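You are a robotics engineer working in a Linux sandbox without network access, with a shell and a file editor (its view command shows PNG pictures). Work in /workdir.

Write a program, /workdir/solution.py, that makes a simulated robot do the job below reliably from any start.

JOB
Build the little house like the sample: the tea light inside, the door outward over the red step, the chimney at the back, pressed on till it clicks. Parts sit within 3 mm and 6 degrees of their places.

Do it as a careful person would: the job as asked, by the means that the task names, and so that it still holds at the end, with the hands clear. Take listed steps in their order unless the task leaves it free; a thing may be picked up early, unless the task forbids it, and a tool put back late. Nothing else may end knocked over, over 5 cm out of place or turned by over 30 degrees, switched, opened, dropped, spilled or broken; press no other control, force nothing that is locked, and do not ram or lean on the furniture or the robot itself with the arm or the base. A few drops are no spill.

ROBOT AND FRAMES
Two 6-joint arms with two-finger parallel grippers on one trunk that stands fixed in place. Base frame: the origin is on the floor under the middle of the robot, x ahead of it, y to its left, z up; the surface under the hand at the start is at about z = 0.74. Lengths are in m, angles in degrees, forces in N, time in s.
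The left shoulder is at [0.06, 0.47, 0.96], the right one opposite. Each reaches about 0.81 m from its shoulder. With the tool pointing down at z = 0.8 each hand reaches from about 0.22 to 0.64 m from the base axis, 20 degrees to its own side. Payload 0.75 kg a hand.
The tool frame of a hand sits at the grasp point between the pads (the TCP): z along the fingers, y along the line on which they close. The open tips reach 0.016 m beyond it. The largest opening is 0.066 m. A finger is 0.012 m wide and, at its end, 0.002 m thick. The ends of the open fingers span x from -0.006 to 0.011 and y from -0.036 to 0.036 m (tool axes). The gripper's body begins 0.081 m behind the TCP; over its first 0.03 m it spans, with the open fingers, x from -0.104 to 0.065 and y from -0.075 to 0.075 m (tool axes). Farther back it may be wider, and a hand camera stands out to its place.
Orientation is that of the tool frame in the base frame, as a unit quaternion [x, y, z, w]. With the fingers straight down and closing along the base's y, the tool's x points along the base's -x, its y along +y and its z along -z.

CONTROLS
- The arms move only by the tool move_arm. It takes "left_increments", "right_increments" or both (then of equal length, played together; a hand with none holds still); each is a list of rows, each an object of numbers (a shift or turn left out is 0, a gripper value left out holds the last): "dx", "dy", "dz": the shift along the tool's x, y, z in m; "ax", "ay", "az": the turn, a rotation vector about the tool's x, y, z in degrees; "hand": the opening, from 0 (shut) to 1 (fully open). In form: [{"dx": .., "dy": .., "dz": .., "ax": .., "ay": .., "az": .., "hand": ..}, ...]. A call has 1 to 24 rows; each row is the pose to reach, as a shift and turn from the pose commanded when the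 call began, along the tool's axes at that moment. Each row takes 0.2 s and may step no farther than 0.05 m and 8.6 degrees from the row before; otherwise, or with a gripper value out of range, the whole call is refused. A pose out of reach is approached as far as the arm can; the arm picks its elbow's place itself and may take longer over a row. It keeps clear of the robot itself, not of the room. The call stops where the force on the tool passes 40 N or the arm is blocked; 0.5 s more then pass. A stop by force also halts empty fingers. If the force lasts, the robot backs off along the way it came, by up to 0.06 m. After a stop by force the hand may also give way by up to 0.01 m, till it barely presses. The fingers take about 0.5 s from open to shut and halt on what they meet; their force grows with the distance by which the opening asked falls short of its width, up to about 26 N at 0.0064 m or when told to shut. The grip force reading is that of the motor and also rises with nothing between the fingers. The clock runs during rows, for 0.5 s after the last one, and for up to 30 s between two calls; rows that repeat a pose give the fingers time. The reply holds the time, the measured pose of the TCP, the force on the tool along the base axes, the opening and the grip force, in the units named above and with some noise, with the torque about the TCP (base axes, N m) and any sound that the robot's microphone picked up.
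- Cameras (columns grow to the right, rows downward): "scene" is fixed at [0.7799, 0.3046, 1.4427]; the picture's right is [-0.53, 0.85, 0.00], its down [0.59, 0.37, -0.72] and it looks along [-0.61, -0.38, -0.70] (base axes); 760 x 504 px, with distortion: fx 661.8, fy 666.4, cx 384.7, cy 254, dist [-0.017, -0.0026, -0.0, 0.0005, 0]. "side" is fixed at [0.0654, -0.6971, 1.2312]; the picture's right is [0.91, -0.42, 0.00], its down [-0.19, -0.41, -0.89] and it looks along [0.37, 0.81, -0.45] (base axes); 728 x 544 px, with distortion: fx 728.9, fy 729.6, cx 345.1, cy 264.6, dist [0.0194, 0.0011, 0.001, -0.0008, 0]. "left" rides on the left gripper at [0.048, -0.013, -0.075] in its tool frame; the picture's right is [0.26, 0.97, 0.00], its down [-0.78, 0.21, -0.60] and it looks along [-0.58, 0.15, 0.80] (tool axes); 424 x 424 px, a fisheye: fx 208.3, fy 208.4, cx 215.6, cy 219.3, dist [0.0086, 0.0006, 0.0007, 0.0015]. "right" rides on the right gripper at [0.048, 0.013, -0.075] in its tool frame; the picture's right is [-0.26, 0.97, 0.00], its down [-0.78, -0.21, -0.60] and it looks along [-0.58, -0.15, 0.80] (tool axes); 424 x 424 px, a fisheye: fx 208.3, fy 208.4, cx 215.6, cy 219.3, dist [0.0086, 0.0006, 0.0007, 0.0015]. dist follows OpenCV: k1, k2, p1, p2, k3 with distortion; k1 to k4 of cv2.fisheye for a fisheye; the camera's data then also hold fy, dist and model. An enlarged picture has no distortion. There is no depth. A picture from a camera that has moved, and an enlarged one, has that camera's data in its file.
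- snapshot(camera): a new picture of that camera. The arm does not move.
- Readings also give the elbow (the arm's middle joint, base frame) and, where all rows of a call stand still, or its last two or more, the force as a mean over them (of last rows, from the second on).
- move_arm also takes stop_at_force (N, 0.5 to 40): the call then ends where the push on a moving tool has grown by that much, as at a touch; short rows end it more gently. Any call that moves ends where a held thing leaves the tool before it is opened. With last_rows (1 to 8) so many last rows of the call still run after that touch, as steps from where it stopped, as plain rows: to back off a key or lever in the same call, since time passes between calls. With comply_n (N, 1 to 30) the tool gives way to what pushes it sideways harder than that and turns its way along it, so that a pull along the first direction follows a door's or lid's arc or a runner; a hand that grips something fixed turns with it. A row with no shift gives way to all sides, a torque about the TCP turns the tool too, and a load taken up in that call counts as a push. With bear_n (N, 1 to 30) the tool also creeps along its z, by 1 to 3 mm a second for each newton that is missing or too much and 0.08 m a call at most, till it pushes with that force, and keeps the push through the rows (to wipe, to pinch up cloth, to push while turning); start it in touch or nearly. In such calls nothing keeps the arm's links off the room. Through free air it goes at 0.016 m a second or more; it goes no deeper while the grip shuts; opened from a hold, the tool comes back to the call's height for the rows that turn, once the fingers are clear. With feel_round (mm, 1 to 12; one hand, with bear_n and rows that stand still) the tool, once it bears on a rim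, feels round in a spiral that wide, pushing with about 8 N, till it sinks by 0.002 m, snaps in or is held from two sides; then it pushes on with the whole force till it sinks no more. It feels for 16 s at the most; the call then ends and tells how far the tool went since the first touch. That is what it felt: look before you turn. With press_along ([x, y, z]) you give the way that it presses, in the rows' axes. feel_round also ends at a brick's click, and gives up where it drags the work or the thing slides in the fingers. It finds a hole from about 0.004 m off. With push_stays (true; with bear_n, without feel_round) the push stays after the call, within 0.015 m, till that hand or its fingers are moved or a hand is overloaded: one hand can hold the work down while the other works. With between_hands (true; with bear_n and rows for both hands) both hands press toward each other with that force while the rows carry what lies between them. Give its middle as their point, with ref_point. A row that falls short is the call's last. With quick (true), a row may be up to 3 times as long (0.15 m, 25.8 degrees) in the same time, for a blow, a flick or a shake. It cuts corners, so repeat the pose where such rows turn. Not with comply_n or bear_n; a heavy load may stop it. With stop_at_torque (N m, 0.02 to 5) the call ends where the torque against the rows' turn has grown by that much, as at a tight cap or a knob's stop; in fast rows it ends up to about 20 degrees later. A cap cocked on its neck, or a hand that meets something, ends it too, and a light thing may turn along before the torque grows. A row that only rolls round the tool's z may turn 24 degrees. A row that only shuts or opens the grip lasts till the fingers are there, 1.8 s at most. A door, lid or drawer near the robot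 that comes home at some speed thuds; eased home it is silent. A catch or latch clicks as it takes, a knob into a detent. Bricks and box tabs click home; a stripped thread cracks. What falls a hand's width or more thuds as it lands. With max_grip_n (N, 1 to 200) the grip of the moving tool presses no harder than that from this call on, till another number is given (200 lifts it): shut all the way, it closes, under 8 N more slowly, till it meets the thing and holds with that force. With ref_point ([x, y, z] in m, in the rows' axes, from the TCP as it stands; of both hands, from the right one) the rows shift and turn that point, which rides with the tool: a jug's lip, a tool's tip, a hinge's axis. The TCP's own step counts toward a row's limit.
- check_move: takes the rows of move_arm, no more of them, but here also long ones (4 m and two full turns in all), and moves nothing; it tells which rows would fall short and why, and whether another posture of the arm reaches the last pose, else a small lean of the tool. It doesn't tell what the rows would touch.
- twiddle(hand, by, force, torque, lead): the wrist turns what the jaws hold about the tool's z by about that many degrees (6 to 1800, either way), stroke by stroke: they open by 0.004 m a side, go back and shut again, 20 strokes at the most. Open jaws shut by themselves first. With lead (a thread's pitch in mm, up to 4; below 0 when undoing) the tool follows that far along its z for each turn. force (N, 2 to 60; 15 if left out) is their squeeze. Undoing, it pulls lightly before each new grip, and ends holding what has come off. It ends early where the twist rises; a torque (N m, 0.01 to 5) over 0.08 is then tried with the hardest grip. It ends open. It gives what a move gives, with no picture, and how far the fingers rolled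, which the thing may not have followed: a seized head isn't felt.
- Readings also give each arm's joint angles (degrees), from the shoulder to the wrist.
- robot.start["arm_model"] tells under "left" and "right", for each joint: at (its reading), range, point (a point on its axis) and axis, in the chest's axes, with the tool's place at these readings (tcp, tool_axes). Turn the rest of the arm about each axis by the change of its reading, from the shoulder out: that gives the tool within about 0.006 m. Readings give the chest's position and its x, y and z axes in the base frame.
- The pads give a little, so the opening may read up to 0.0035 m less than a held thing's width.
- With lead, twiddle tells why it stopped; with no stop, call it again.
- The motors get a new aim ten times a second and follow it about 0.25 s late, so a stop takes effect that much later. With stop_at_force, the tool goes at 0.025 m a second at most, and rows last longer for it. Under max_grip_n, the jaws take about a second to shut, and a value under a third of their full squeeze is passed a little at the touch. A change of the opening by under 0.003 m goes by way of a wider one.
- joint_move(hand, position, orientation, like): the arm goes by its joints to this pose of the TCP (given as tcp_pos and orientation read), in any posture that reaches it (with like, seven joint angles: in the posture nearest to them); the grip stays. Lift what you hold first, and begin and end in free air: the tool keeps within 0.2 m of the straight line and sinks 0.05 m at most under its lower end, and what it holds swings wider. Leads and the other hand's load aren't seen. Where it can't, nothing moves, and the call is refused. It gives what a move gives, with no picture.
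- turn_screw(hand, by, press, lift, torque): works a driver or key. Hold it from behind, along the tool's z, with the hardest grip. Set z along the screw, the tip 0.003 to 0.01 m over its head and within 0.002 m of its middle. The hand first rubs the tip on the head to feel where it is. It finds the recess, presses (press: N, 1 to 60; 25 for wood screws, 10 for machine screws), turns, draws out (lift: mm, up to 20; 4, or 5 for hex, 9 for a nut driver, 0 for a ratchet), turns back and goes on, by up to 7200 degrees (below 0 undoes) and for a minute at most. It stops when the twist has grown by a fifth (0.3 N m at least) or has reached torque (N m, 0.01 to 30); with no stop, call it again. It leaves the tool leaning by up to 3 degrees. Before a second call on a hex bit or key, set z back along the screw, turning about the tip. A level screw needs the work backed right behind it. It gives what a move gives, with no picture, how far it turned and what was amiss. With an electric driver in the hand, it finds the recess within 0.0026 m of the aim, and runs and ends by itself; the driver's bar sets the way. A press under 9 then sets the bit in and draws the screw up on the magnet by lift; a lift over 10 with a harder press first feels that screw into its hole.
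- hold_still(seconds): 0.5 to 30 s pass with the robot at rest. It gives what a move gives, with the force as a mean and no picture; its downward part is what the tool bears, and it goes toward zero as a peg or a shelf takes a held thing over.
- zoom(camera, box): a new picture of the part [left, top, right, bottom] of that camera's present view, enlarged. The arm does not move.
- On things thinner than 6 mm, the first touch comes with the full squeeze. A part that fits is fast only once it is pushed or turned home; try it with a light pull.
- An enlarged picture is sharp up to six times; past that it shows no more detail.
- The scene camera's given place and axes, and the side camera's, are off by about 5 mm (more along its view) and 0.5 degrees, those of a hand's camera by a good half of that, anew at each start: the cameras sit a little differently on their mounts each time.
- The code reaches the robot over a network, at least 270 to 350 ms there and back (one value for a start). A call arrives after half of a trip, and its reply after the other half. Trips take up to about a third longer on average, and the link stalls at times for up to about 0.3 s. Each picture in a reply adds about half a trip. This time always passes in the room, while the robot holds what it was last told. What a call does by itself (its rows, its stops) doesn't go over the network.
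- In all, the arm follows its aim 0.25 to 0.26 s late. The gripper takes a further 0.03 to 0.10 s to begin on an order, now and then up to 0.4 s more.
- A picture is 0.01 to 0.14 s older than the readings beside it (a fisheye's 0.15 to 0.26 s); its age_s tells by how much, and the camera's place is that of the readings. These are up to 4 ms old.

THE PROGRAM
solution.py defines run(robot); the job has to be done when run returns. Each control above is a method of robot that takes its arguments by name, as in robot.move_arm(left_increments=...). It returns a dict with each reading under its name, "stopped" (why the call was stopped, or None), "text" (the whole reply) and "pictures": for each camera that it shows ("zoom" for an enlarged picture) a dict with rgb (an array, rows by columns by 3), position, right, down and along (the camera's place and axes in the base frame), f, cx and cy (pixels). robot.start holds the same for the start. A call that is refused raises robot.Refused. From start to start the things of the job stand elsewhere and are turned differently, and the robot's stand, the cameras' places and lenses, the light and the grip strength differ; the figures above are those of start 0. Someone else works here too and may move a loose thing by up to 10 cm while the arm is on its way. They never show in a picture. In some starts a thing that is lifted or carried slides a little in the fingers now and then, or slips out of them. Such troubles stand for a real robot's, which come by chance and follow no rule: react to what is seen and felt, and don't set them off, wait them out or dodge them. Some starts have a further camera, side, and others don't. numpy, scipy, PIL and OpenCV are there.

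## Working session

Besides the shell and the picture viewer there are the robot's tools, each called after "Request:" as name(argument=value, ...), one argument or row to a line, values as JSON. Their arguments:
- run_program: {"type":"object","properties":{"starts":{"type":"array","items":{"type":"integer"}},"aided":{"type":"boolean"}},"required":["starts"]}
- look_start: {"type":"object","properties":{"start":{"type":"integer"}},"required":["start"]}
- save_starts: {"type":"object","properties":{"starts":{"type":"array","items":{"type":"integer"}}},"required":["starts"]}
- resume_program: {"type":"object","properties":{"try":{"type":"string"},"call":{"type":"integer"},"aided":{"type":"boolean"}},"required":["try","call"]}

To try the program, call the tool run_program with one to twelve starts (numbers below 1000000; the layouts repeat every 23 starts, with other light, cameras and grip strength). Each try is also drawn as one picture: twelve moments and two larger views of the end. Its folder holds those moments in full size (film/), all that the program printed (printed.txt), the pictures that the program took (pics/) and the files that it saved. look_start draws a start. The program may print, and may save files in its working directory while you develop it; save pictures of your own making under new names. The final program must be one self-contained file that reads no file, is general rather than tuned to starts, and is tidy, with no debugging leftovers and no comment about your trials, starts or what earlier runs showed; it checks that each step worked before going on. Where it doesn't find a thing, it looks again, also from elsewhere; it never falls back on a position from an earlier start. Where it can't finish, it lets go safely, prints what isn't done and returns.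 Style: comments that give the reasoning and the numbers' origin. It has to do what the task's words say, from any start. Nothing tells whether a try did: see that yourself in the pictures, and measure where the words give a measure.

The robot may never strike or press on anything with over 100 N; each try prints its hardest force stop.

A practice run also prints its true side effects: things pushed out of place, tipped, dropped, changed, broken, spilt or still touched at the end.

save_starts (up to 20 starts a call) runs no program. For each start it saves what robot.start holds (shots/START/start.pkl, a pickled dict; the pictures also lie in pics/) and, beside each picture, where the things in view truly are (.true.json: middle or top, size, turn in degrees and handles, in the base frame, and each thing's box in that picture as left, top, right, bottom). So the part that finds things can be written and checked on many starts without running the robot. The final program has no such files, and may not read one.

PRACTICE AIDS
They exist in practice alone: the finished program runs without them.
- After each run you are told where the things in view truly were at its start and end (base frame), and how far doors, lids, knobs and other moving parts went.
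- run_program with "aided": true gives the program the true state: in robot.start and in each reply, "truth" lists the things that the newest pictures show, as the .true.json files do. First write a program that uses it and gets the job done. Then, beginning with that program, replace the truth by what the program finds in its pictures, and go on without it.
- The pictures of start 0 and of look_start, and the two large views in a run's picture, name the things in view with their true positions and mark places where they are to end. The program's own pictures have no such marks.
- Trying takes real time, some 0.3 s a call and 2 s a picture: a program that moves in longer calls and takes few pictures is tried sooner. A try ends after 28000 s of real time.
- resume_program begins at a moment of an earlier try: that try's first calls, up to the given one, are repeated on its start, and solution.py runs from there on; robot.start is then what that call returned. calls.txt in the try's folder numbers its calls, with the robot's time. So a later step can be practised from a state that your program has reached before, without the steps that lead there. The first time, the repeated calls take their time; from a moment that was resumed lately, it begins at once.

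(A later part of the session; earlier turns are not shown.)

```bash
cd /workdir && cat src/40_arm.py src/45_sight.py
```

```text
# ----------------------------------------------------------------------------------------------
# The arms.
# ----------------------------------------------------------------------------------------------

DOWN = turn("y", 180)                           # fingers down, closing along y
UPPER_ARM, UPPER_ARM_BEND = 305.85, 11.227      # link sizes, from the robot's arm model
FOREARM, HAND = 300.0, 199.8
OPENING = 66.0
# Friction holds each joint until its aim leads by about this much (measured by slow sweeps).
FRICTION = np.array([0.24, 0.65, 0.48, 0.13, 0.10, 0.40])
SHAKE = FRICTION * (2.6, -2.8, 2.7, 3.3, 3.3, 2.2)     # the motors' lag passes on about a third of it
STIFFNESS = np.array([1.0, 3.8, 3.8, 1.3, 0.65, 0.25])  # N m a degree, from pressing on the work
LONGEST_SPAN = 598.0    # from shoulder to wrist, with the elbow still bent by 18 degrees
MARGIN_SPARE = 7.0      # plans keep this many degrees more off the joints' limits than moves must
# What fixed offsets of the joints leave unexplained of the hand's true pose; it goes with posture.
POSTURE_ERROR = np.array([0.8, 0.8, 0.8, 0.35, 0.35, 0.35])


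class Joints(Node):
    """An arm's chain of joints. Here `local` and the error are the offsets of their readings."""

    def __init__(self, world, side):
        super().__init__(world, local=np.zeros(6), spread=(1.0, 1.0, 1.0, 2.2, 2.2, 2.2))
        self.sign = -1 if side == "left" else 1
        self.shoulder = np.array([60.0, -470.0 * self.sign, 960.0])
        self.readings = np.zeros(6)

    def elbow(self, joints):
        """The forearm's frame: at the elbow, with z towards the wrist."""
        return (shift(*self.shoulder) @ turn("z", self.sign * joints[0]) @ turn("y", joints[1] + UPPER_ARM_BEND)
                @ shift(z=UPPER_ARM) @ turn("y", joints[2] - UPPER_ARM_BEND))

    def forward(self, joints):
        return (self.elbow(joints) @ shift(z=FOREARM) @ turn("z", self.sign * joints[3]) @ turn("y", joints[4])
                @ turn("z", self.sign * joints[5]) @ shift(z=HAND))

    def inverse(self, pose):
        """Joint angles (elbow up) for a pose or an array of poses; a straight arm if too far."""
        wrist = pose[..., :3, 3] - HAND * pose[..., :3, 2] - self.shoulder
        x, y, z = np.moveaxis(wrist, -1, 0)
        span = np.clip(norm(wrist, axis=-1), 50, UPPER_ARM + FOREARM - 0.01)
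        waist = np.arctan2(y, x)
        upper = np.arctan2(np.hypot(x, y), z) - np.arccos(
            (UPPER_ARM ** 2 + span ** 2 - FOREARM ** 2) / (2 * UPPER_ARM * span))
        bend = np.arccos((span ** 2 - UPPER_ARM ** 2 - FOREARM ** 2) / (2 * UPPER_ARM * FOREARM))
        cw, sw, cf, sf = np.cos(waist), np.sin(waist), np.cos(upper + bend), np.sin(upper + bend)
        forearm = np.array([[cw * cf, sw * cf, -sf], [-sw, cw, 0 * cw], [cw * sf, sw * sf, cf]])
        m = np.moveaxis(forearm, (0, 1), (-2, -1)) @ pose[..., :3, :3]
        angles = np.stack([self.sign * waist, upper, bend, self.sign * np.arctan2(m[..., 1, 2], m[..., 0, 2]),
                           np.arccos(np.clip(m[..., 2, 2], -1, 1)),
                           self.sign * np.arctan2(m[..., 2, 1], -m[..., 2, 0])], -1)
        return np.degrees(angles) + (0, -UPPER_ARM_BEND, UPPER_ARM_BEND, 0, 0, 0)

    def jacobian(self, joints):
        """The tool's motion in its own frame for one degree of each joint."""
        back = inv(self.forward(joints))
        return np.transpose([to_six(back @ self.forward(joints + 0.01 * e)) for e in np.eye(6)]) / 0.01

    @property
    def pose(self):
        return self.forward(self.readings + self.local)

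    def own_rates(self):
        return self.jacobian(self.readings + self.local)

    def nudge(self, error):
        self.local = self.local + error


class Trouble(Exception):
    """A step did not work out as planned."""


class Arm(Node):
    """One arm. Poses are true poses of the tool; joint angles are as the motors read them."""

    def __init__(self, robot, world, side):
        self.robot, self.side, self.joints = robot, side, Joints(world, side)
        super().__init__(world, self.joints, spread=POSTURE_ERROR)
        self.fingers = [Body(world, "finger", shape, self) for shape in FINGERS]
        self.palm, self.forearm = Body(world, "hand", PALM, self), Body(world, "forearm", LIMB, self)
        self.parts = [*self.fingers, self.palm, self.forearm]
        self.held, self.held_width, self.heard = None, 0.0, ""
        self.read(robot.start)
        self.goal = self.joints.readings
        self.aim = self.joints.forward(self.goal - self.sag(self.goal))
        self.lead = np.zeros(6)     # how far the aims run ahead of the goal
        self.trim = np.zeros(6)     # how far the joints come to rest beyond aim and sag
        mount = inv(self.pose) @ View(robot.start["pictures"][side]).stated_pose
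        self.eye = Node(world, self, mount, (2.2, 2.2, 4.0, 0.3, 0.3, 0.3))

    def forward(self, joints):
        return self.joints.forward(joints + self.joints.local) @ self.local

    def inverse(self, pose):
        return self.joints.inverse(pose @ inv(self.local)) - self.joints.local

    def margin(self, pose):
        """Degrees left to the nearest joint limit, straight elbow or straight wrist."""
        joints = self.inverse(pose)
        low, high = (-60, -60, 36, -165, 15, -168), (110, 75, 150, 165, 120, 168)
        return np.minimum(joints - low, high - joints).min(-1)

    @staticmethod
    def sag(joints):
        """How far gravity bends shoulder and elbow beyond their aims (fitted to readings)."""
        upper, fore = np.sin(np.radians([joints[1] + UPPER_ARM_BEND, joints[1] + joints[2]]))
        return np.array([0, 0.71 * upper + 0.33 * fore, 0.77 * fore, 0, 0, 0])

    def read(self, reply):
        """Takes the joint angles, sharpened by the TCP's position, which is read more finely."""
        joints = np.delete(reply[self.side + "_joint angles"], 2)
        pose = self.joints.forward(joints)
        rates = self.joints.jacobian(joints)[:3]
        missing = apply(inv(pose), np.array(reply[self.side + "_tcp_pos"]) * 1000)
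        joints = joints + rates.T @ np.linalg.solve(rates @ rates.T + 6 * np.eye(3), missing)
        keep = np.exp(-norm(joints - self.joints.readings) / 60)
        self.local = from_six(keep * to_six(self.local))
        self.loosen(POSTURE_ERROR * np.sqrt(1 - keep ** 2), keep=keep)
        self.joints.readings = joints
        self.width = reply[self.side + "_grip_width"] * 1000
        self.force = np.array(reply.get(self.side + "_mean force", reply[self.side + "_wrist_force"]))
        for finger, side in zip(self.fingers, (-1, 1)):
            finger.local = shift(y=side * self.width / 2)
        self.forearm.local = inv(pose) @ self.joints.elbow(joints)

    def send(self, aims, width=None, **options):
        """Plays joint aims, one a row. Rows count from the last aim, so that is kept track of."""
        for first in range(0, len(aims), 24):
            poses = [self.joints.forward(q - self.trim - self.sag(q)) for q in aims[first:first + 24]]
            steps = [to_six(inv(self.aim) @ pose) / (1e3, 1e3, 1e3, 1, 1, 1) for pose in poses]
            rows = [dict(zip(("dx", "dy", "dz", "ax", "ay", "az"), step.tolist())) for step in steps]
            if width is not None:
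                rows[0]["hand"] = float(np.clip(width / OPENING, 0, 1))
            reply = self.robot.move_arm(**{self.side + "_increments": rows}, **options)
            self.read(reply)
            self.aim = poses[-1]
            self.heard += str(reply.get("heard", ""))
            if reply["stopped"]:
                self.goal, self.trim, self.lead = self.joints.readings, np.zeros(6), np.zeros(6)
                self.aim = self.joints.forward(self.goal - self.sag(self.goal))
            if self.held and self.width < 0.7 * self.held_width:
                lost, self.held = self.held, None
                lost.put(lost.pose, EXACT)
                lost.known = False
                raise Trouble(f"the {lost.name} slipped out of the fingers")
            if reply["stopped"]:
                raise Trouble(f"the {self.side} arm {reply['stopped']}")

    def follow(self, goals, width=None, **options):
        """Goes through joint goals, each joint's aim leading by its friction in the way it turns."""
        aims = []
        for goal in goals:
            self.lead = np.clip(self.lead + 6 * (goal - self.goal), -FRICTION, FRICTION)
            self.goal = goal
            aims.append(goal + self.lead)
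        self.send(aims, width, **options)

    def within_reach(self, pose):
        """The pose, drawn towards the shoulder if the elbow would have to be too straight."""
        out = apply(pose, (0, 0, -HAND)) - self.joints.shoulder
        return shift(*-unit(out) * max(norm(out) - LONGEST_SPAN, 0)) @ pose

    def line(self, start, end, step):
        """Joint goals along a straight line, at most `step` mm and 6 degrees apart."""
        six = to_six(inv(start) @ end)
        count = int(max(norm(six[:3]) / step, norm(six[3:]) / 6)) + 1
        return [self.inverse(self.within_reach(between(start, end, (i + 1) / count))) for i in range(count)]

    def swing(self, start, end, step):
        """Joint goals from one set of angles to another, at most `step` mm and 7 degrees apart."""
        poses = [self.forward(q) for q in np.linspace(start, end, 9)]
        sixes = np.array([to_six(inv(a) @ b) for a, b in zip(poses, poses[1:])])
        count = int(8 * max(norm(sixes[:, :3], axis=1).max() / step, norm(sixes[:, 3:], axis=1).max() / 7)) + 1
        return list(np.linspace(start, end, count + 1)[1:])

    def move(self, pose, step=15.0):
        goals = self.line(self.forward(self.goal), pose, step)
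        self.follow(goals + goals[-1:])

    def glide(self, pose, step=1.5, push=0.0):
        """A slow move with shaking aims. The shake hardly moves the joints, but it frees them from
        friction, and as it fades they come to rest close to their goals.

        At the end the fingertips push straight down with `push` N. Just aiming lower would also
        shove the work sideways, as the joints are not equally soft."""
        if self.margin(pose) < -MARGIN_SPARE:
            raise Trouble(f"the {self.side} arm does not reach there")
        goals = self.line(self.forward(self.goal), pose, step)
        self.goal = goals[-1]
        levers = np.degrees(pose[2, :3] @ self.joints.jacobian(self.goal)[:3]) / 1000
        self.lead = -push * levers / STIFFNESS
        if push:
            goals += list(np.linspace(self.goal, self.goal + self.lead, 6)[1:])
        sizes = [1.0] * len(goals) + [*np.linspace(1, 0.35, 11), 0.0]
        self.send([goal + SHAKE * (-1) ** i * size for i, (goal, size) in enumerate(zip(goals + goals[-1:] * 12, sizes))])

    def steer(self, pose, tolerance=0.7, point=TIP, tries=4):
        """Comes to rest in free air with a point of the tool's frame on its goal."""
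        if norm((pose - self.forward(self.goal))[:3, 3]) > 8:
            self.move(pose, 8.0)
        for gain in (0.5, 0.35, 0.3, 0.25, 0.2, 0.2)[:tries]:
            self.glide(pose, 4.0)
            self.trim = self.trim + gain * (self.joints.readings - self.goal)
            if norm((apply(self.pose, point) - apply(pose, point)) * (1, 1, 0.4)) < tolerance:
                return

    def grip(self, width, force=200):
        self.send([self.goal + self.lead] * (2 if width else 5), width, max_grip_n=force)

    def relax(self):
        """Takes the aims back to where the joints are, so that nothing springs on letting go."""
        self.glide(self.pose, 5.0)


# ----------------------------------------------------------------------------------------------
# Looking and searching.
# ----------------------------------------------------------------------------------------------

SEEN = 0.45     # wrong poses seldom get more than a third of their edge points borne out
SHOT_ERROR = (0.25, 0.25, 0.5, 0.05, 0.05, 0.1)     # allows for lenses and shapes not being exact
GUESSED = np.array([6.0, 6.0, 0.0, 0.0, 0.0, 8.0])
TILE = 110.0    # half the side of the squares in which the table is searched
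TILES = grid((310, 530), (-440, -220, 0, 220))
CELL = 5.0
CELL_X, CELL_Y = np.arange(150, 720, CELL), np.arange(-500, 400, CELL)


class Sight:
    """All cameras, and the ways to use them."""

    def __init__(self, robot, world, arms):
        self.robot, self.world = robot, world
        views = {name: View(picture) for name, picture in robot.start["pictures"].items()}
        self.lenses, self.mounts = views, {arm.side: arm.eye for arm in arms}
        self.fixed = [name for name in ("scene", "side") if name in views]
        for name in self.fixed:
            self.mounts[name] = Node(world, None, views[name].stated_pose, (4, 4, 8, 0.45, 0.45, 0.45))
        self.shot = Node(world)
        self.votes = np.zeros((2, len(CELL_X), len(CELL_Y)), int)   # for bare table, and against

    def picture(self, camera, points=None):
        """A new picture; enlarged on these points, if any (None if they are out of view)."""
        lens, mount = self.lenses[camera], self.mounts[camera]
        if points is None:
            view = View(self.robot.snapshot(camera=camera)["pictures"][camera], self.shot)
        else:
            # The rim of a fisheye would take up most of the enlarged picture.
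            rim = 0.1 * lens.size if lens.lens == "fisheye" else np.zeros(2)
            pixels = lens.pixels(apply(inv(mount.pose), points))
            low, high = np.maximum(pixels.min(0) - 14, rim), np.minimum(pixels.max(0) + 14, lens.size - rim)
            if (high - low).min() < 24:
                return None
            box = [int(x) for x in (*low, *high)]
            view = View(self.robot.zoom(camera=camera, box=box)["pictures"]["zoom"], self.shot)
        view.mount, view.pose = mount, mount.pose
        return view

    def match(self, view, *groups):
        """Fits each group of bodies in turn, keeping the good fits. Returns the bodies seen."""
        seen = []
        self.shot.put(view.mount.pose, SHOT_ERROR, view.mount)
        for bodies in groups:
            state, view.pose = self.world.state(), self.shot.pose
            fit = Fit(view, bodies)
            if fit.share() > SEEN:
                seen += [body for body in bodies if fit.share(body) > SEEN]
            else:
                self.world.restore(state)
        view.pose = self.shot.pose
        return seen

    def look(self, camera, *groups, focus=None):
        if focus is None:
            focus = np.vstack([apply(body.pose, body.shape.corners) for bodies in groups for body in bodies])
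        view = self.picture(camera, focus)
        return self.match(view, *groups) if view else []

    def try_poses(self, view, body, poses, spread, parent=None):
        """Leaves the body at the pose that fits best, and tells whether that one is convincing."""
        before, outcomes = self.world.state(), []
        for pose in poses:
            self.world.restore(before)
            self.shot.put(view.mount.pose, SHOT_ERROR, view.mount)
            body.put(pose, spread, parent)
            view.pose = self.shot.pose
            fit = Fit(view, [body])
            score = fit.share() * min(fit.share(material=body.shape.mark) / 0.35, 1)
            outcomes.append((score, self.world.state()))
        score, state = max(outcomes, key=lambda outcome: outcome[0])
        self.world.restore(state)
        return score

    def search(self, camera, bodies, tiles=TILES):
        """Looks for these bodies on the table with one camera; those found become known."""
        box = grid((-TILE - 50, TILE + 50), (-TILE - 50, TILE + 50), (0, 80))
        views = [(self.picture(camera, box + (*tile, TABLE_Z)), tile) for tile in tiles]
        for body in bodies:
            found = []
            for view, tile in views:
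                if view:
                    view.pose = view.mount.pose
                    found += guesses(view, body.shape, body.rests, tile, TILE, self.world.bodies())
            for _ in range(3):
                found = sorted((guess for guess in found if guess[0] > 0.3), key=lambda guess: -guess[0])
                if body.known or not found:
                    break
                near = [norm((pose - found[0][1])[:3, 3]) < body.shape.radius for _, pose in found]
                self.confirm(camera, body, [pose for (_, pose), here in zip(found, near) if here][:4])
                found = [guess for guess, here in zip(found, near) if not here]

    def confirm(self, camera, body, poses):
        """Tries guessed poses, and the best one turned half round, in a close view."""
        before = self.world.state()
        view = self.picture(camera, apply(poses[0], body.shape.corners))
        if view:
            self.try_poses(view, body, poses, GUESSED)
            pose = body.pose
            self.world.restore(before)
            body.known = self.try_poses(view, body, [pose, pose @ turn("z", 180)], GUESSED / 2) > 0.55
        if not body.known:
            self.world.restore(before)

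    def map_table(self, view):
        """Notes which cells of the table this view shows bare and which it shows covered."""
        cells, eye = grid(CELL_X, CELL_Y, [TABLE_Z]), view.pose[:3, 3]
        hidden = np.isfinite(cast(eye, unit(cells - eye), self.world.bodies())[0])
        pixels = view.project(cells).reshape(len(CELL_X), len(CELL_Y), 2)
        shown = view.shows(pixels) & ~binary_dilation(hidden.reshape(pixels.shape[:2]), iterations=2)
        colours = sample(view.rgb, pixels) / view.white
        bare = (colours.min(-1) > 0.55) & (colours.min(-1) > 0.78 * colours.max(-1))   # stains and shade pass
        self.votes += [shown & bare, shown & ~bare]
```

```bash
cd /workdir && cat src/50_plan.py
```

```text
# ----------------------------------------------------------------------------------------------
# Planning: grasps, ways through the air, and a place for the base.
# ----------------------------------------------------------------------------------------------

Grasp = namedtuple("Grasp", "pose cost width opening")      # the pose is the tool's, in the thing's frame
LIFT = 20.0     # a grasp must stay within reach this far up, so that parts go in and out straight


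def grasps(tips, headings, width, opening, best_lean):
    """Pinches with the fingertips at these points. The hand may lean over to its camera's side:
    that adds reach, and the camera then sees a held part from its end."""
    return [Grasp(turn("z", heading) @ shift(*tip) @ turn("y", -lean) @ DOWN @ shift(*-TIP),
                  ((lean - best_lean) / 30) ** 2 + 0.15 * i, width, opening)
            for i, tip in enumerate(tips) for heading in headings for lean in range(0, 36, 5)]


ROUND = range(0, 360, 30)
# The fingers flare, so between the gables in the holder they take only a side wall's top.
SIDE_GRASPS = grasps([(0, 0, 45), (-7, 0, 47), (-13, 0, 49)], (0, 180), 6, 14, 15)
GABLE_GRASPS = grasps([(0, 0, 74)], (0, 180), 6, 20, 15)
ROOF_GRASPS = grasps([(0, 0, RIDGE_TOP - 10)], (90, 270), 13, 28, 5)
LIGHT_GRASPS = grasps([(0, 0, 11.5)], ROUND, 37, 52, 0)
CHIMNEY_GRASPS = grasps([(0, 0, 17)], ROUND, 19, 34, -10)
# The base is pinched through two opposite slots, with a fingertip in the middle of each.
BASE_GRASPS = (grasps([(0, 0, PLATE_TOP - 4.5)], (0, 180), 57.4, 61, 0)
               + grasps([(0, 0, PLATE_TOP - 4.5)], (90, 270), 63.4, OPENING, -5))


class Thing(Body):
    """A body on the table. A part of the house also has seats: equally good poses on its home,
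    which it reaches by going `depth` mm straight down."""

    def __init__(self, world, name, shape, grasp_list=(), home=None, seat=None, turns=(0,), depth=0.0):
        super().__init__(world, name, shape)
        self.grasps, self.home, self.depth, self.done = grasp_list, home, depth, False
        self.seats = [seat @ turn("z", angle) for angle in turns] if home else []
        self.rests = [turn("z", angle) for angle in ((0,) if turns is ROUND else range(0, 360, 20))]

    def seats_on_base(self):
        return [self.home.seats[0] @ seat for seat in self.seats] if self.home.home else self.seats


def clearance(movers, obstacles, table=True):
    """The least gap between two lists of placed shapes and down to the table; 40 mm if wider."""
    gap = 40.0
    for shape, pose in movers:
        if table:
            gap = min(gap, apply(pose, shape.corners)[:, 2].min() - TABLE_Z)
        for other, other_pose in obstacles:
            if norm(apply(pose, shape.middle) - apply(other_pose, other.middle)) < shape.radius + other.radius + gap:
                relative = inv(other_pose) @ pose
                gap = min(gap, other.distances(apply(relative, shape.feelers)).min(),
                          shape.distances(apply(inv(relative), other.feelers)).min())
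    return gap


def hand_at(pose, opening):
    return [Placed(PALM, pose), *(Placed(f, pose @ shift(y=s * opening / 2)) for f, s in zip(FINGERS, (-1, 1)))]


def obstacles_of(world, *but):
    return [Placed(b.shape, b.pose) for b in world.bodies() if isinstance(b, Thing) and b not in but]


def plan_transfer(arms, thing, targets):
    """The best (arm, grasp, index of the target) to take a thing to one of these poses, or None."""
    tools, options = np.array([grasp.pose for grasp in thing.grasps]), []
    for arm in arms:
        for index, target in enumerate(targets):
            poses = np.array([shift(z=z) @ pose @ tools for pose in (thing.pose, target) for z in (0, LIFT)])
            margins, spins = arm.margin(poses).min(0), np.abs(arm.inverse(poses)[..., 5]).mean(0)
            options += [(grasp.cost + max(10 - margin, 0) / 20 + spin / 400, arm, grasp, index)
                        for grasp, margin, spin in zip(thing.grasps, margins, spins) if margin > 0]
    best, least, obstacles = None, np.inf, obstacles_of(thing.world, thing)
    for cost, arm, grasp, index in sorted(options, key=lambda option: option[0])[:80]:
        if cost < least:
            gaps = np.array([clearance(hand_at(pose @ grasp.pose, grasp.opening), obstacles)
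                             for pose in (thing.pose, targets[index])])
            cost += 0.2 * np.maximum(6 - gaps, 0).sum()
            if gaps.min() > 0.3 and cost < least:
                best, least = (arm, grasp, index), cost
    return best


def plan_way(arm, goal, obstacles, opening):
    """Joint goals that go straight up, over and straight down: the lowest such way that is clear."""
    start = arm.forward(arm.goal)
    step = 22.0 if arm.held else 32.0

    def gap(pose):
        load = [Placed(arm.held.shape, pose @ arm.held.local)] if arm.held else []
        return clearance(hand_at(pose, opening) + load, obstacles)

    for height in np.arange(min(start[2, 3], goal[2, 3]), TABLE_Z + 380, 20):
        first, last = (shift(z=max(height - pose[2, 3], 0)) @ pose for pose in (start, goal))
        up, down = arm.line(start, first, 15.0), arm.line(last, goal, 15.0)
        over = arm.swing(up[-1], arm.inverse(arm.within_reach(last)), step)
        if all(gap(arm.forward(joints)) > 20 for joints in [up[-1], *over]):
            return up + over + over[-1:] + down + down[-1:]
    raise Trouble(f"the {arm.side} arm has no clear way")


def footprint_gap(sites, body):
    """The gap, seen from above, between a body and the base at each site (x, y, yaw)."""
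    corners = apply(body.pose, body.shape.corners)[:, :2]
    hull = corners[ConvexHull(corners).vertices] @ (1, 1j)
    rim = np.concatenate([np.linspace(a, b, int(abs(b - a) / 12) + 1, endpoint=False)
                          for a, b in zip(hull, np.roll(hull, 1))])
    local = (rim - (sites[:, :1] + 1j * sites[:, 1:2])) * np.exp(-1j * np.radians(sites[:, 2:]))
    half = BASE.corners.max(0)
    return np.maximum(np.abs(local.real) - half[0], np.abs(local.imag) - half[1]).min(1)


def site_of(body):
    return np.array([*body.pose[:2, 3], yaw_of(body.pose)])


def in_the_way(start, sites, body):
    """Whether the base would come too near a body when it slides from `start` to each site."""
    least = min(12.0, footprint_gap(start[None], body)[0] - 1)
    return np.any([footprint_gap(start + share * (sites - start), body) < least
                   for share in np.linspace(0.1, 1, 10)], axis=0)


def reach_cost(arms, part, base_poses):
    """For each pose of the base, the cost of the best grasp that reaches the part and its seat."""
    wrists = np.array([apply(grasp.pose, (0, 0, -HAND)) for grasp in part.grasps])
    costs, best = np.array([grasp.cost for grasp in part.grasps]), np.full(len(base_poses), np.inf)

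    def spans(arm, poses):
        shoulder = (inv(poses) @ (*arm.joints.shoulder - LIFT * UP, 1))[..., None, :3]
        return norm(wrists - shoulder, axis=-1)

    for arm in arms:
        picks = spans(arm, part.pose) < LONGEST_SPAN - 9
        for seat in part.seats_on_base():
            # The base won't come to lie exactly where it is meant to, so keep more in hand there.
            places = spans(arm, base_poses @ seat) < LONGEST_SPAN - 18
            best = np.minimum(best, np.where(picks & places, costs, np.inf).min(1))
    return best


def plan_site(arms, base, parts, fixed, covered):
    """Where to slide the base so that some arm can bring each part; None if there is no such place.

    Short slides and upright grasps are preferred, and ways along which no part has to be cleared.
    `covered(points)` tells where the table is not bare.
    """
    start = site_of(base)
    moves = grid(range(-260, 121, 10), range(-200, 261, 10), range(-150, 151, 10))
    sites, costs = start + moves, norm(moves[:, :2], axis=1) / 150 + np.abs(moves[:, 2]) / 70

    def add(extra):
        keep = np.isfinite(costs + extra)
        return sites[keep], (costs + extra)[keep]

    underside = grid(np.linspace(-65, 65, 7), np.linspace(-52, 52, 6), [0], [1])
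    sites, costs = add(np.where(covered(on_table(*sites.T)[:, :2, 3]), np.inf, 0))
    for part in sorted(parts, key=lambda part: len(part.grasps) * len(part.seats)):
        sites, costs = add(reach_cost(arms, part, on_table(*sites.T)))
    for body in fixed:
        sites, costs = add(np.where(in_the_way(start, sites, body), np.inf, 0))
    for part in parts:
        if part.parent is None:
            sites, costs = add(in_the_way(start, sites, part) * (1 + part.shape.radius / 25))
    for share in (0.5, 1):
        poses = on_table(*(start + share * (sites - start)).T)
        sites, costs = add(25 * covered((underside @ poses.transpose(0, 2, 1))[..., :2]).mean(1))

    state = base.world.state()
    try:
        for site in sites[np.argsort(costs)[:150]]:
            base.local = on_table(*site)
            gone = [part for part in parts if part.parent is None and in_the_way(start, site[None], part)[0]]
            if all_in_reach(arms, base, parts, gone):
                return site
        return None
    finally:
        base.world.restore(state)


def all_in_reach(arms, base, parts, gone=()):
    """Whether each part can be brought to the base as it stands, once the `gone` ones are cleared."""
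    for part in gone:
        part.known = False
    result = all(plan_transfer(arms, part, [base.pose @ seat for seat in part.seats_on_base()]) for part in parts)
    for part in gone:
        part.known = True
    return result


def plan_slide(arms, base, site, obstacles):
    """The (arm, grasp, poses of the base) that get farthest along the way to a site."""
    start = site_of(base)
    count = int(max(norm((site - start)[:2]) / 8, abs(site[2] - start[2]) / 4)) + 2
    way, options = on_table(*np.linspace(start, site, count).T), []
    for arm in arms:
        for grasp in base.grasps:
            margins = arm.margin(shift(z=LIFT) @ way @ grasp.pose)
            length = 0
            while (length < count and margins[length] > 0
                   and clearance(hand_at(way[length] @ grasp.pose, grasp.opening), obstacles) > 6):
                length += 1
            if length > 1:
                cost = grasp.cost + max(10 - margins[:length].min(), 0) / 20 - 8 * length / count
                options.append((cost + abs(arm.inverse(way[0] @ grasp.pose)[5]) / 400, arm, grasp, way[:length]))
    if not options:
        raise Trouble("no arm can take hold of the base")
    return min(options, key=lambda option: option[0])[1:]
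```

```bash
cd /workdir && cat src/60_job.py; cat dev/trace.py dev/rec.py dev/draw.py; cat mk.sh build.py; cat dev/b4.py
```

```text
# ----------------------------------------------------------------------------------------------
# The job.
# ----------------------------------------------------------------------------------------------

# How far off a thing may be (shifts and turns in its own frame; for a held one, at the fingertips).
IN_SLOT = np.array([0.3, 0.25, 0.1, 1.5, 0.2, 0.6])
NUDGED = np.array([1.5, 1.5, 0.0, 0.0, 0.0, 1.0])
LET_GO = np.array([1.0, 1.0, 1.5, 2.5, 2.5, 2.0])
PINCHED = np.array([1.5, 0.3, 1.5, 1.5, 2.5, 1.5])


class Builder:
    def __init__(self, robot):
        self.world = world = World()
        self.arms = [Arm(robot, world, side) for side in ("left", "right")]
        self.sight = Sight(robot, world, self.arms)
        self.sample = Thing(world, "sample", HOUSE)
        self.holder = Thing(world, "holder", FULL_HOLDER)
        self.base = base = Thing(world, "base", BASE, BASE_GRASPS)
        self.light = Thing(world, "tea light", TEA_LIGHT, LIGHT_GRASPS, base, LIGHT_SEAT, ROUND, TAB)
        self.sides = [Thing(world, "side wall", SIDE_WALL, SIDE_GRASPS, base, seat, (0, 180), TAB)
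                      for seat in SIDE_SEATS]
        self.door = Thing(world, "door gable", DOOR_GABLE, GABLE_GRASPS, base, DOOR_SEAT, (0,), TAB)
        self.window = Thing(world, "window gable", WINDOW_GABLE, GABLE_GRASPS, base, WINDOW_SEAT, (0, 180), TAB)
        self.roof = Thing(world, "roof", ROOF, ROOF_GRASPS, base, ROOF_SEAT)
        self.chimney = Thing(world, "chimney", CHIMNEY, CHIMNEY_GRASPS, self.roof, CHIMNEY_SEAT, ROUND, PEG)
        # The side walls go before the gables: between two gables they would have only 0.5 mm to spare.
        self.parts = [self.light, *self.sides, self.door, self.window, self.roof, self.chimney]

    def things(self):
        return [body for body in self.world.bodies() if isinstance(body, Thing)]

    def family(self, thing):
        """The thing with all that it stands on and all that stands on that."""
        def root(body):
            return root(body.parent) if isinstance(body.parent, Thing) else body
        return [body for body in self.things() if root(body) is root(thing)]

    # Getting about

    def travel(self, arm, goal, opening=None):
        """Takes an arm to a pose, after the other one has made room."""
        for other in self.arms:
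            if other is not arm:
                self.park(other)
        self.go(arm, goal, opening)

    def go(self, arm, goal, opening=None):
        obstacles = obstacles_of(self.world, arm.held)
        arm.follow(plan_way(arm, goal, obstacles, max(arm.width, opening or 0)))
        if opening is not None and abs(opening - arm.width) > 0.5:
            arm.grip(opening)

    def park(self, arm):
        pose = shift(290, 0.9 * arm.joints.shoulder[1], 1060) @ DOWN
        if norm((arm.pose - pose)[:3, 3]) > 50:
            self.go(arm, pose)

    def look_from(self, arm, target, offset):
        """Brings a hand's camera to an offset from a point on the table and takes a wide picture."""
        heading = bearing(np.r_[target, 0] + offset - arm.joints.shoulder)
        pose = on_table(*target) @ shift(*offset) @ turn("z", heading) @ turn("y", 10) @ DOWN
        self.travel(arm, pose @ shift(*-arm.eye.local[:3, 3]))
        return self.look_round(arm)

    def look_round(self, arm):
        """A wide picture of all that stands on the table, which corrects the arm's offsets."""
        view = self.sight.picture(arm.side)
        if self.sight.match(view, [thing for thing in self.things() if thing is not arm.held]):
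            self.sight.map_table(view)
        return view

    # Finding things

    def survey(self):
        for arm in self.arms:
            self.park(arm)
        self.find(self.sample, self.base, self.holder, self.roof, self.light, self.chimney)
        for camera in self.sight.fixed:
            self.sight.map_table(self.sight.picture(camera))
        self.holder.shape = HOLDER
        for wall, slot in zip([*self.sides, self.door, self.window], SIDE_SLOTS + GABLE_SLOTS):
            wall.put(self.holder.pose @ slot, IN_SLOT, self.holder)
            wall.known = True
        for arm, thing in zip(self.arms, (self.holder, self.base)):
            self.look_from(arm, thing.middle[:2], (-90, -60, 270))
            for opening in (OPENING, 30):
                arm.grip(opening)
                self.sight.look(arm.side, arm.fingers, focus=apply(arm.pose, grid((-15, 20), (-55, 55), (-10, 16))))
            self.look_round(arm)
            self.sight.look(arm.side, self.family(thing))

    def find(self, *things):
        for camera in self.sight.fixed:
            missing = [thing for thing in things if not thing.known]
            if missing:
                self.sight.search(camera, missing)
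        missing = [thing.name for thing in things if not thing.known]
        if missing:
            raise Trouble(f"not found: {', '.join(missing)}")

    def covered(self, points):
        """Whether something other than the job's things is on the table at these points, or no table."""
        corners = np.vstack([apply(thing.pose, thing.shape.corners)[:, :2] for thing in self.things()])
        sides = ConvexHull(corners).equations
        amid = (grid(CELL_X, CELL_Y, [1]) @ sides.T).max(1).reshape(len(CELL_X), -1) < 15
        bare, not_bare = self.sight.votes
        free = (bare > 0) | ((not_bare == 0) & amid)
        i, j = (np.clip(((points[..., k] - cells[0]) / CELL).round().astype(int), 0, len(cells) - 1)
                for k, cells in enumerate((CELL_X, CELL_Y)))
        return ~free[i, j]

    # Taking and putting

    def take(self, arm, thing, grasp):
        """Closes the fingers on a thing, looking at it on the way down."""
        def over(height):
            return shift(z=height) @ thing.pose @ grasp.pose

        self.travel(arm, over(60), grasp.opening)
        self.look_round(arm)
        for height in (LIFT, 12):
            if thing not in self.sight.look(arm.side, self.family(thing)):
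                raise Trouble(f"the {thing.name} is not where it was")
            arm.steer(over(height), 1.5)
        arm.glide(over(0))
        arm.grip(0)
        for body in self.family(thing):
            if body.parent is None:
                body.loosen(NUDGED)
        if not -3.5 < arm.width - grasp.width < 1.5:
            raise Trouble(f"the fingers missed the {thing.name}")

    def pick(self, arm, part, grasp):
        self.take(arm, part, grasp)
        part.put(arm.pose @ inv(grasp.pose), PINCHED, arm, arm.pose @ shift(*TIP))
        arm.held = part
        arm.glide(shift(z=LIFT) @ arm.forward(arm.goal), 2.5)

    def watch(self, arm, home, target):
        """Measures the held part and the place where it is to go, in the same pictures."""
        part = arm.held
        groups = [self.family(home), [part]] if home else [[part]]
        focus = np.vstack([apply(part.pose, part.shape.corners), apply(target, grid((-45, 45), (-35, 35), [0]))])
        part.loosen(PINCHED / 2, arm.pose @ shift(*TIP))
        seen = [body for camera in (arm.side, *self.sight.fixed) for body in self.sight.look(camera, *groups, focus=focus)]
        for body in (part, home):
            if body and body not in seen:
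                raise Trouble(f"the {body.name} is not where it was")

    def put(self, arm, home, seat, depth):
        """Lowers the held part on to a seat on its home, going `depth` mm into it."""
        part = arm.held

        def target():
            return home.pose @ seat if home else seat

        def over(height):
            return shift(z=height) @ target() @ inv(part.local)

        def miss():
            return apply(part.pose, foot) - apply(target(), foot)

        foot = (0, 0, part.shape.corners[:, 2].min())
        # A gable comes down outside the side walls and then moves in against them.
        outward = unit((target() - home.pose)[:3, 3] * (1, 1, 0)) * 12 if part in (self.door, self.window) else 0 * UP
        self.travel(arm, shift(*outward) @ over(depth + 16))
        self.look_round(arm)
        self.watch(arm, home, target())
        for _ in range(8):
            arm.steer(over(depth + 5), 1.3, apply(part.local, foot))
            self.watch(arm, home, target())
            if not depth:
                arm.glide(over(0), 1.0, 0.3)
                if miss()[2] < 2 and (not home or abs(miss() @ target()[:3, 1]) < 0.9):
                    return
                continue
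            aside = np.zeros(3)
            for _ in range(4):
                arm.glide(shift(*aside) @ over(depth - 1), 1.0, 2.0)
                if miss()[2] < depth - 2:
                    for push in (2.5, 4, 6):
                        arm.glide(over(0), 1.0, push)
                        if miss()[2] < 1.5 or "snap" in arm.heard:
                            return
                    break
                aside -= miss() * (1, 1, 0)
        raise Trouble(f"the {part.name} does not go in")

    def release(self, arm, home, opening):
        part = arm.held
        part.put(part.pose, LET_GO, home)
        arm.held = None
        arm.grip(opening)
        arm.glide(shift(z=LIFT) @ arm.forward(arm.goal), 2.5)
        arm.move(shift(z=25) @ arm.forward(arm.goal))
        if home:
            self.base.loosen(NUDGED)
            home.loosen(NUDGED)
        return part in [body for camera in (arm.side, *self.sight.fixed) for body in self.sight.look(camera, self.family(part))]

    def press(self, arm):
        for push in (5, 8, 12, 16):
            if "snap" not in arm.heard:
                arm.glide(arm.forward(arm.goal), push=push)

    def mount(self, part):
        plan = plan_transfer(self.arms, part, [part.home.pose @ seat for seat in part.seats])
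        if plan is None:
            raise Trouble(f"no arm can bring the {part.name} to its place")
        arm, grasp, index = plan
        self.pick(arm, part, grasp)
        arm.heard = ""
        self.put(arm, part.home, part.seats[index], part.depth)
        if part is self.chimney:
            self.press(arm)
        self.release(arm, part.home, grasp.opening)
        part.done = True

    # Moving the base

    def set_aside(self, part, site):
        """Puts a loose part on a bare spot that the base won't pass on its way to a site."""
        start, here = site_of(self.base), part.pose
        way = [Placed(BASE, pose) for pose in on_table(*np.linspace(start, site, 6).T)]
        rim = np.array(circle(0, 0, part.shape.radius + 12) + circle(0, 0, part.shape.radius / 2))
        moves = grid(range(-200, 201, 15), range(-200, 201, 15), [0])
        for move in moves[np.argsort(norm(moves, axis=1))]:
            spot = shift(*move) @ here
            if (self.covered(spot[:2, 3] + rim).any()
                    or clearance([Placed(part.shape, shift(z=0) @ spot)], way + obstacles_of(self.world, part), False) < 30):
                continue
            spots = [spot @ turn("z", angle) for angle in ROUND]
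            plan = plan_transfer(self.arms, part, spots)
            if plan:
                arm, grasp, index = plan
                self.pick(arm, part, grasp)
                self.put(arm, None, spots[index], 0.0)
                self.release(arm, None, grasp.opening)
                return
        raise Trouble(f"there is no room to set the {part.name} aside")

    def slide_base(self, site):
        base = self.base
        arm, grasp, way = plan_slide(self.arms, base, site, obstacles_of(self.world, *self.family(base)))
        self.take(arm, base, grasp)
        arm.follow([arm.inverse(pose @ grasp.pose) for pose in [*way, way[-1]]])
        arm.glide(way[-1] @ grasp.pose)
        arm.relax()
        reached = arm.pose @ inv(grasp.pose)
        base.put(on_table(*reached[:2, 3], yaw_of(reached)), 3 * NUDGED)
        arm.grip(grasp.opening)
        arm.glide(shift(z=LIFT) @ arm.forward(arm.goal), 2.5)
        arm.move(shift(z=45) @ arm.forward(arm.goal))
        if base not in self.sight.look(arm.side, self.family(base)):
            raise Trouble("the base is not where it was slid to")

    def bring_base_within_reach(self):
        """The holder is mostly out of the right arm's reach, and the base out of the left arm's."""
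        for _ in range(6):
            parts = [part for part in self.parts if not part.done]
            if all_in_reach(self.arms, self.base, parts):
                return
            site = plan_site(self.arms, self.base, parts, [self.holder, self.sample], self.covered)
            if site is None:
                break
            blocking = [part for part in parts
                        if part.parent is None and in_the_way(site_of(self.base), site[None], part)[0]]
            if blocking:
                self.set_aside(blocking[0], site)
            else:
                self.slide_base(site)
        raise Trouble("the base cannot be brought within reach")

    def build(self):
        self.survey()
        if all_in_reach(self.arms, self.base, [self.light]):
            self.mount(self.light)
        self.bring_base_within_reach()
        for part in self.parts:
            if not part.done:
                self.mount(part)
        for arm in self.arms:
            self.park(arm)


def run(robot):
    Builder(robot).build()
# development wrapper: logs what the program does into trace.txt and overlays into o/
import os as _os
_run=run;_T={'depth':0,'fits':[],'out':None}
def _p(*a):
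    r=_T['robot'];print('%4d %4.0f'%(len(r.log)-1,_T.get('t',0)),'  '*_T['depth'],*a,file=_T['out'],flush=True)
def _nm(x): return getattr(x,'name',None) or getattr(x,'side',None) or ('G(lean %.0f hd %.0f tip %s)'%(180-tilt_of(x.pose),wrap(yaw_of(x.pose)+180),apply(x.pose,TIP).round()) if isinstance(x,Grasp) else x.round(1) if isinstance(x,np.ndarray) and x.ndim==1 else '')
def _step(cls,n):
    f=getattr(cls,n)
    def g(s,*a,**k):
        _T['b']=s;_p(n.upper(),*[_nm(x) for x in a]);_T['depth']+=1
        try: r=f(s,*a,**k)
        except Trouble as e: _p('TROUBLE',e);raise
        finally: _T['depth']-=1
        if n=='mount': p=a[0];_p('=>',p.name,min((to_six(inv(p.home.pose@q)@p.pose) for q in p.seats),key=norm))
        if n in('survey','mount'): _p('cal',*[(x.side[0],x.joints.local) for x in s.arms])
        if n=='slide_base': _p('=>',site_of(s.base))
        return r
    setattr(cls,n,g)
for _n in 'survey find take put press release mount set_aside slide_base bring_base_within_reach recover hand_over tell_gables check right_up'.split():
    if hasattr(Builder,_n): _step(Builder,_n)
def _wrap(cls,n,after):
    f=getattr(cls,n)
    def g(s,*a,**k):
        r=f(s,*a,**k);after(s,r,*a,**k);return r
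    setattr(cls,n,g)
def _glide(s,r,pose,*a,**k):
    pt=s.held.local[:3,3] if s.held else TIP
    _p('glide',apply(s.pose,pt)-apply(pose,pt),'push %g'%(a[1] if len(a)>1 else k.get('push',0)),'w %.1f'%s.width,'z %.1f'%(apply(pose,pt)[2]-740))
_wrap(Arm,'glide',_glide)
_wrap(Arm,'read',lambda s,r,reply:_T.update(t=reply['time_s']))
_fi=Fit.__init__
def _fit(s,view,bodies,*a,**k):
    b=bodies[0];r0=inv(view.pose)@b.pose;_fi(s,view,bodies,*a,**k);s.moved=to_six(inv(r0)@inv(view.pose)@b.pose);_T['fits'].append(s)
Fit.__init__=_fit
def _cam(s,view): return [k for k,m in s.mounts.items() if m is view.mount][0]
def _save(view,fits,t):
    _os.makedirs('o',exist_ok=True);cv2.imwrite('o%03d.jpg'%view.call,draw(view,fits,1.5,'%d '%view.call+t)[...,::-1],[1,92])
def _match(s,r,view,*groups,**k):
    fits=_T['fits'];_T['fits']=[]
    t=['%s%s %.2f/%d %s'%(f.play.bodies[0].name,'+'*(len(f.play.bodies)>1),f.share(),len(f.found),f.moved.round(1)) for f in fits]
    miss=[b.name for g in groups for b in g if b not in r]
    _p('see',_cam(s,view)+('*' if view.lens=='fisheye' else ''),' | '.join(t),'MISS '+','.join(miss) if miss else '');_save(view,fits,'\n'.join(x.split('[')[0] for x in t))
_wrap(Sight,'match',_match)
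def _try(s,r,view,body,*a,**k):
    fits=_T['fits'];_T['fits']=[];_p('try',_cam(s,view),body.name,'%.2f'%r,to_six(body.pose).round());_save(view,[max(fits,key=lambda f:f.share())],body.name)
_wrap(Sight,'try_poses',_try)
_wrap(Sight,'picture',lambda s,r,*a,**k:r and setattr(r,'call',len(_T['robot'].log)-1))
def run(robot):
    _T['robot']=robot=Rec(robot);_T['out']=open('trace.txt','w')
    try: _run(robot)
    except Trouble as e:
        print('TROUBLE',str(e)[:90],[a.held.name for a in _T['b'].arms if a.held])
        for c in ['left','right']+_T['b'].sight.fixed: robot.snapshot(camera=c)
    except Exception: _p(_tb.format_exc());print(_tb.format_exc()[-300:])
    finally: robot.save()
import pickle as _pk, time as _tm, traceback as _tb
class Rec:
    """Records every call."""
    def __init__(s,r): s._r=r;s.start=r.start;s.Refused=r.Refused;s.log=[('start',{},r.start)];s.last=r.start
    def __getattr__(s,n):
        def f(**k):
            o=getattr(s._r,n)(**k);s.log.append((n,k,o));s.last=o
            extra={a:b for a,b in o.items() if not a.startswith(('left','right','chest','text','pictures','truth','time_s','taken','stopped in')) and 'times;' not in a and b is not None}
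            if extra: (_p if '_p' in globals() else print)('!!',n,extra)
            return o
        return f
    def note(s,**k): s.log[-1][1].update({'_'+a:b for a,b in k.items()})
    def save(s): _pk.dump(s.log,open('log.pkl','wb'))
np.set_printoptions(linewidth=200,suppress=True,precision=2)
def draw(view,fits=(),k=1.5,text=''):
    im=cv2.resize(view.rgb.astype('u1'),None,fx=k,fy=k,interpolation=cv2.INTER_CUBIC)
    for fit in fits:
        for i,p in enumerate(fit.outline.pixels):
            c=(0,255,0) if fit.found[i]>.5 else (255,0,255)
            x,y=((p+.5)*k-.5).round().astype(int)
            im[max(y,0):y+1+(k>=1.5),max(x,0):x+1+(k>=1.5)]=c
    for j,t in enumerate(text.split('\n')):
        cv2.putText(im,t,(3,16+18*j),0,.55,(0,0,0),3);cv2.putText(im,t,(3,16+18*j),0,.55,(255,255,0),1)
    return im
SH={'house base':BASE,'battery tea light':TEA_LIGHT,'door gable':DOOR_GABLE,'window gable':WINDOW_GABLE,'side wall':SIDE_WALL,'house roof':ROOF,'chimney':CHIMNEY,'parts holder':HOLDER,'finished house':BASE}
def true_pose(t): return shift(*np.array(t['centre'][:2])*1000,t['foot_top_z'][0]*1000+(8 if t['name'].split()[-1] in('wall','gable') else 0))@turn('z',t['yaw'])
cd /workdir && python3 build.py dev/draw.py dev/rec.py dev/trace.py "$@"
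import glob,sys
s=''.join(open(f).read() for f in sorted(glob.glob('/workdir/src/*.py')))
for f in sys.argv[1:]: s+='\n'+open(f).read()
open('/workdir/solution.py','w').write(s.rstrip()+'\n')
compile(s,'solution.py','exec')
exec(open('/workdir/dev/dv.py').read())
def scene(n):
    class R: start=start(n)
    B=Builder(R);L=layout(n);sw=iter(B.sides)
    m={'house base':B.base,'battery tea light':B.light,'door gable':B.door,'window gable':B.window,'house roof':B.roof,'chimney':B.chimney,'finished house':B.sample}
    H=[t for t in L if t['name']=='parts holder' and t['centre'][1]>-.3][0];B.holder.shape=HOLDER;B.holder.put(true_pose(H),EXACT);B.holder.known=True
    for t in L:
        if t['name'] in m: m[t['name']].put(true_pose(t),EXACT);m[t['name']].known=True
    for w,s in zip([*B.sides,B.door,B.window],SIDE_SLOTS+GABLE_SLOTS): w.put(B.holder.pose@s,EXACT,B.holder);w.known=True
    card=[t for t in L if t['name']=='sample card'][0];c=np.array(card['centre'])*1000
    X,Y=np.meshgrid(CELL_X,CELL_Y,indexing='ij');bad=(X<c[0]-100)|((abs(X-c[0])<20)&(abs(Y-c[1])<42))
    B.sight.votes=np.array([~bad,bad]).astype(int);return B
lean=lambda g:'%.0f'%(180-tilt_of(g.pose))
if __name__=='__main__':
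  for n in map(int,sys.argv[1:]):
    B=scene(n);t0=time.time();o=[]
    def mount(p):
        a,g,i=plan_transfer(B.arms,p,[p.home.pose@s for s in p.seats]);gap=clearance(hand_at(p.pose@g.pose,g.opening),obstacles_of(B.world,p))
        o.append(p.name[:3]+':'+a.side[0]+lean(g)+('(%.0f,%.1f)'%(abs(apply(g.pose,TIP)[0]),gap) if p in B.sides else ''));p.put(p.home.pose@p.seats[i],EXACT,p.home);p.done=True
    def slide(site):
        a,g,way=plan_slide(B.arms,B.base,site,obstacles_of(B.world,*B.family(B.base)));s0=site_of(B.base);B.base.put(way[-1],EXACT);o.append('slide:%s%s%s%s'%(a.side[0],lean(g),(site-s0).round().astype(int),'' if norm(way[-1]-on_table(*site))<.01 else 'PART'))
    def put(arm,home,seat,d): o.append('aside:'+arm.held.name+str((seat-arm.held.pose)[:2,3]));arm.held.put(seat,EXACT)
    B.mount=mount;B.slide_base=slide;B.survey=lambda:0;B.park=lambda a:0;B.pick=lambda a,p,g:setattr(a,'held',p);B.put=put;B.release=lambda a,*k:setattr(a,'held',None)
    try: B.build()
    except Exception as e: o.append(repr(e))
    print(n,'%.0fs'%(time.time()-t0),*o,flush=True)
```

View /workdir/start0/pics/000_scene.png

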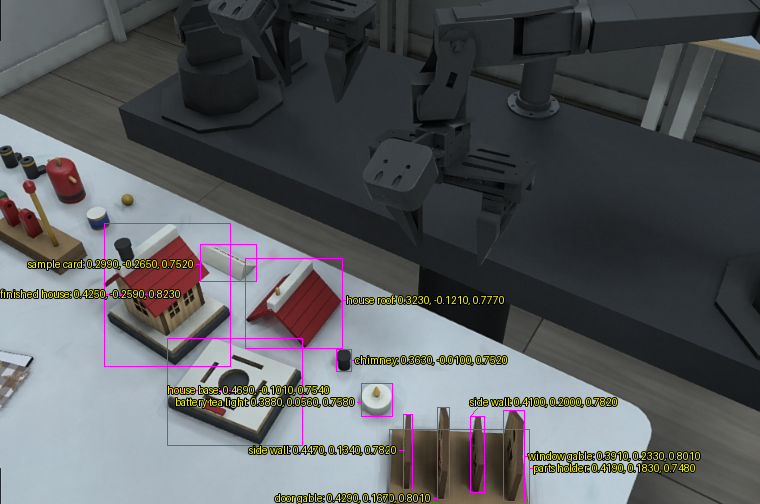

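```bash
cd /workdir && cat dev/dv.py dev/tr.sh dev/mont.py dev/mkreplay.py; ls runs | tail -30; ls runs/015_3* | head -20; cat start0/pics/000_scene.true.json 2>/dev/null | head -50; ls shots
```

```text
import glob,pickle,time,sys,json
for _f in sorted(glob.glob('/workdir/src/*.py')): exec(compile(open(_f).read(),_f,'exec'))
exec(open('/workdir/dev/draw.py').read())
def sheet(ims,cols=3,W=640,out='/workdir/dev/m.png'):
    ims=[cv2.resize(i,(W,int(i.shape[0]*W/i.shape[1])),interpolation=cv2.INTER_AREA) for i in ims];H=max(i.shape[0] for i in ims)
    m=np.zeros((H*((len(ims)+cols-1)//cols),W*cols,3),'u1')
    for k,i in enumerate(ims): m[k//cols*H:k//cols*H+i.shape[0],k%cols*W:k%cols*W+W]=i
    cv2.imwrite(out,m[...,::-1])
def start(n): return pickle.load(open(f'/workdir/shots/{n}/start.pkl','rb'))
def layout(n):
    d={}
    for f in sorted(glob.glob(f'/workdir/shots/{n}/pics/*.true.json')):
        for t in json.load(open(f))['things']: d[(t['name'],tuple(t.get('centre',t.get('top',[0]))))]=t
    return list(d.values())
def tcp(o,side):
    T=shift(*np.array(o[side+'_tcp_pos'])*1000);T[:3,:3]=Rotation.from_quat(o[side+'_orientation']).as_matrix();return T
# usage: tr.sh RUN FROM TO [grep -v pattern]
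awk -v a=$2 -v b=$3 '$1+0>=a && $1+0<=b' /workdir/runs/$1/trace.txt | sed 's/  */ /g; s/\[ /[/g; s/ \]/]/g; s/-0\. /0 /g; s/\([0-9]\)\. /\1 /g;s/\([0-9]\)\.\]/\1]/g' | grep -v -E "${4:-^$}" | cut -c1-200
import sys
from PIL import Image, ImageDraw
def mont(files,out,cols=3,W=640):
    ims=[Image.open(f).convert('RGB') for f in files]
    H=max(int(i.size[1]*W/i.size[0]) for i in ims)
    rows=(len(ims)+cols-1)//cols
    m=Image.new('RGB',(W*cols,H*rows))
    for k,(i,f) in enumerate(zip(ims,files)):
        j=i.resize((W,int(i.size[1]*W/i.size[0])),Image.LANCZOS)
        ImageDraw.Draw(j).text((3,3),'/'.join(f.split('/')[-3:]),fill=(255,0,255))
        m.paste(j,((k%cols)*W,(k//cols)*H))
    m.save(out)
if __name__=='__main__':
    mont(sys.argv[3:],'/workdir/dev/m.png',int(sys.argv[1]),int(sys.argv[2]))
import pickle,sys
run,a,b,grip=sys.argv[1],int(sys.argv[2]),int(sys.argv[3]),eval(sys.argv[4])
l=pickle.load(open(f'/workdir/runs/{run}/log.pkl','rb'))
C=[(n,k) for n,k,o in l[a+1:b+1]];side=[x for x in C[0][1] if 'incr' in x][0].split('_')[0]
C[0][1][side+'_increments'][0]['hand']=grip.pop('w',0)/66;C[0][1].update(grip);C[0][1][side+'_increments']+=C[0][1][side+'_increments'][-1:]*4
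open('/workdir/solution.py','w').write(f'''C={C!r}
def run(robot):
    for n,k in C:
        o=getattr(robot,n)(**k);print(o['time_s'],o['{side}_grip_width'],o['{side}_grasp_force'],o['{side}_tcp_pos'],o['stopped'],o.get('heard'))
''')
012_start15
012_start18
012_start33
012_start6
013_start18
013_start5
014_start18
014_start5
014_start6
014_start8
015_start1
015_start10
015_start12
015_start13
015_start14
015_start17
015_start3
015_start4
015_start6
015_start7
015_start8
015_start9
016_start4
017_start4
018_start4
0
1
10
11
12
13
14
15
16
17
18
19
2
20
21
22
23
24
25
26
27
28
29
3
30
31
32
33
34
35
36
37
38
39
4
5
6
7
8
9ls: cannot access 'runs/015_3*': No such file or directory
```

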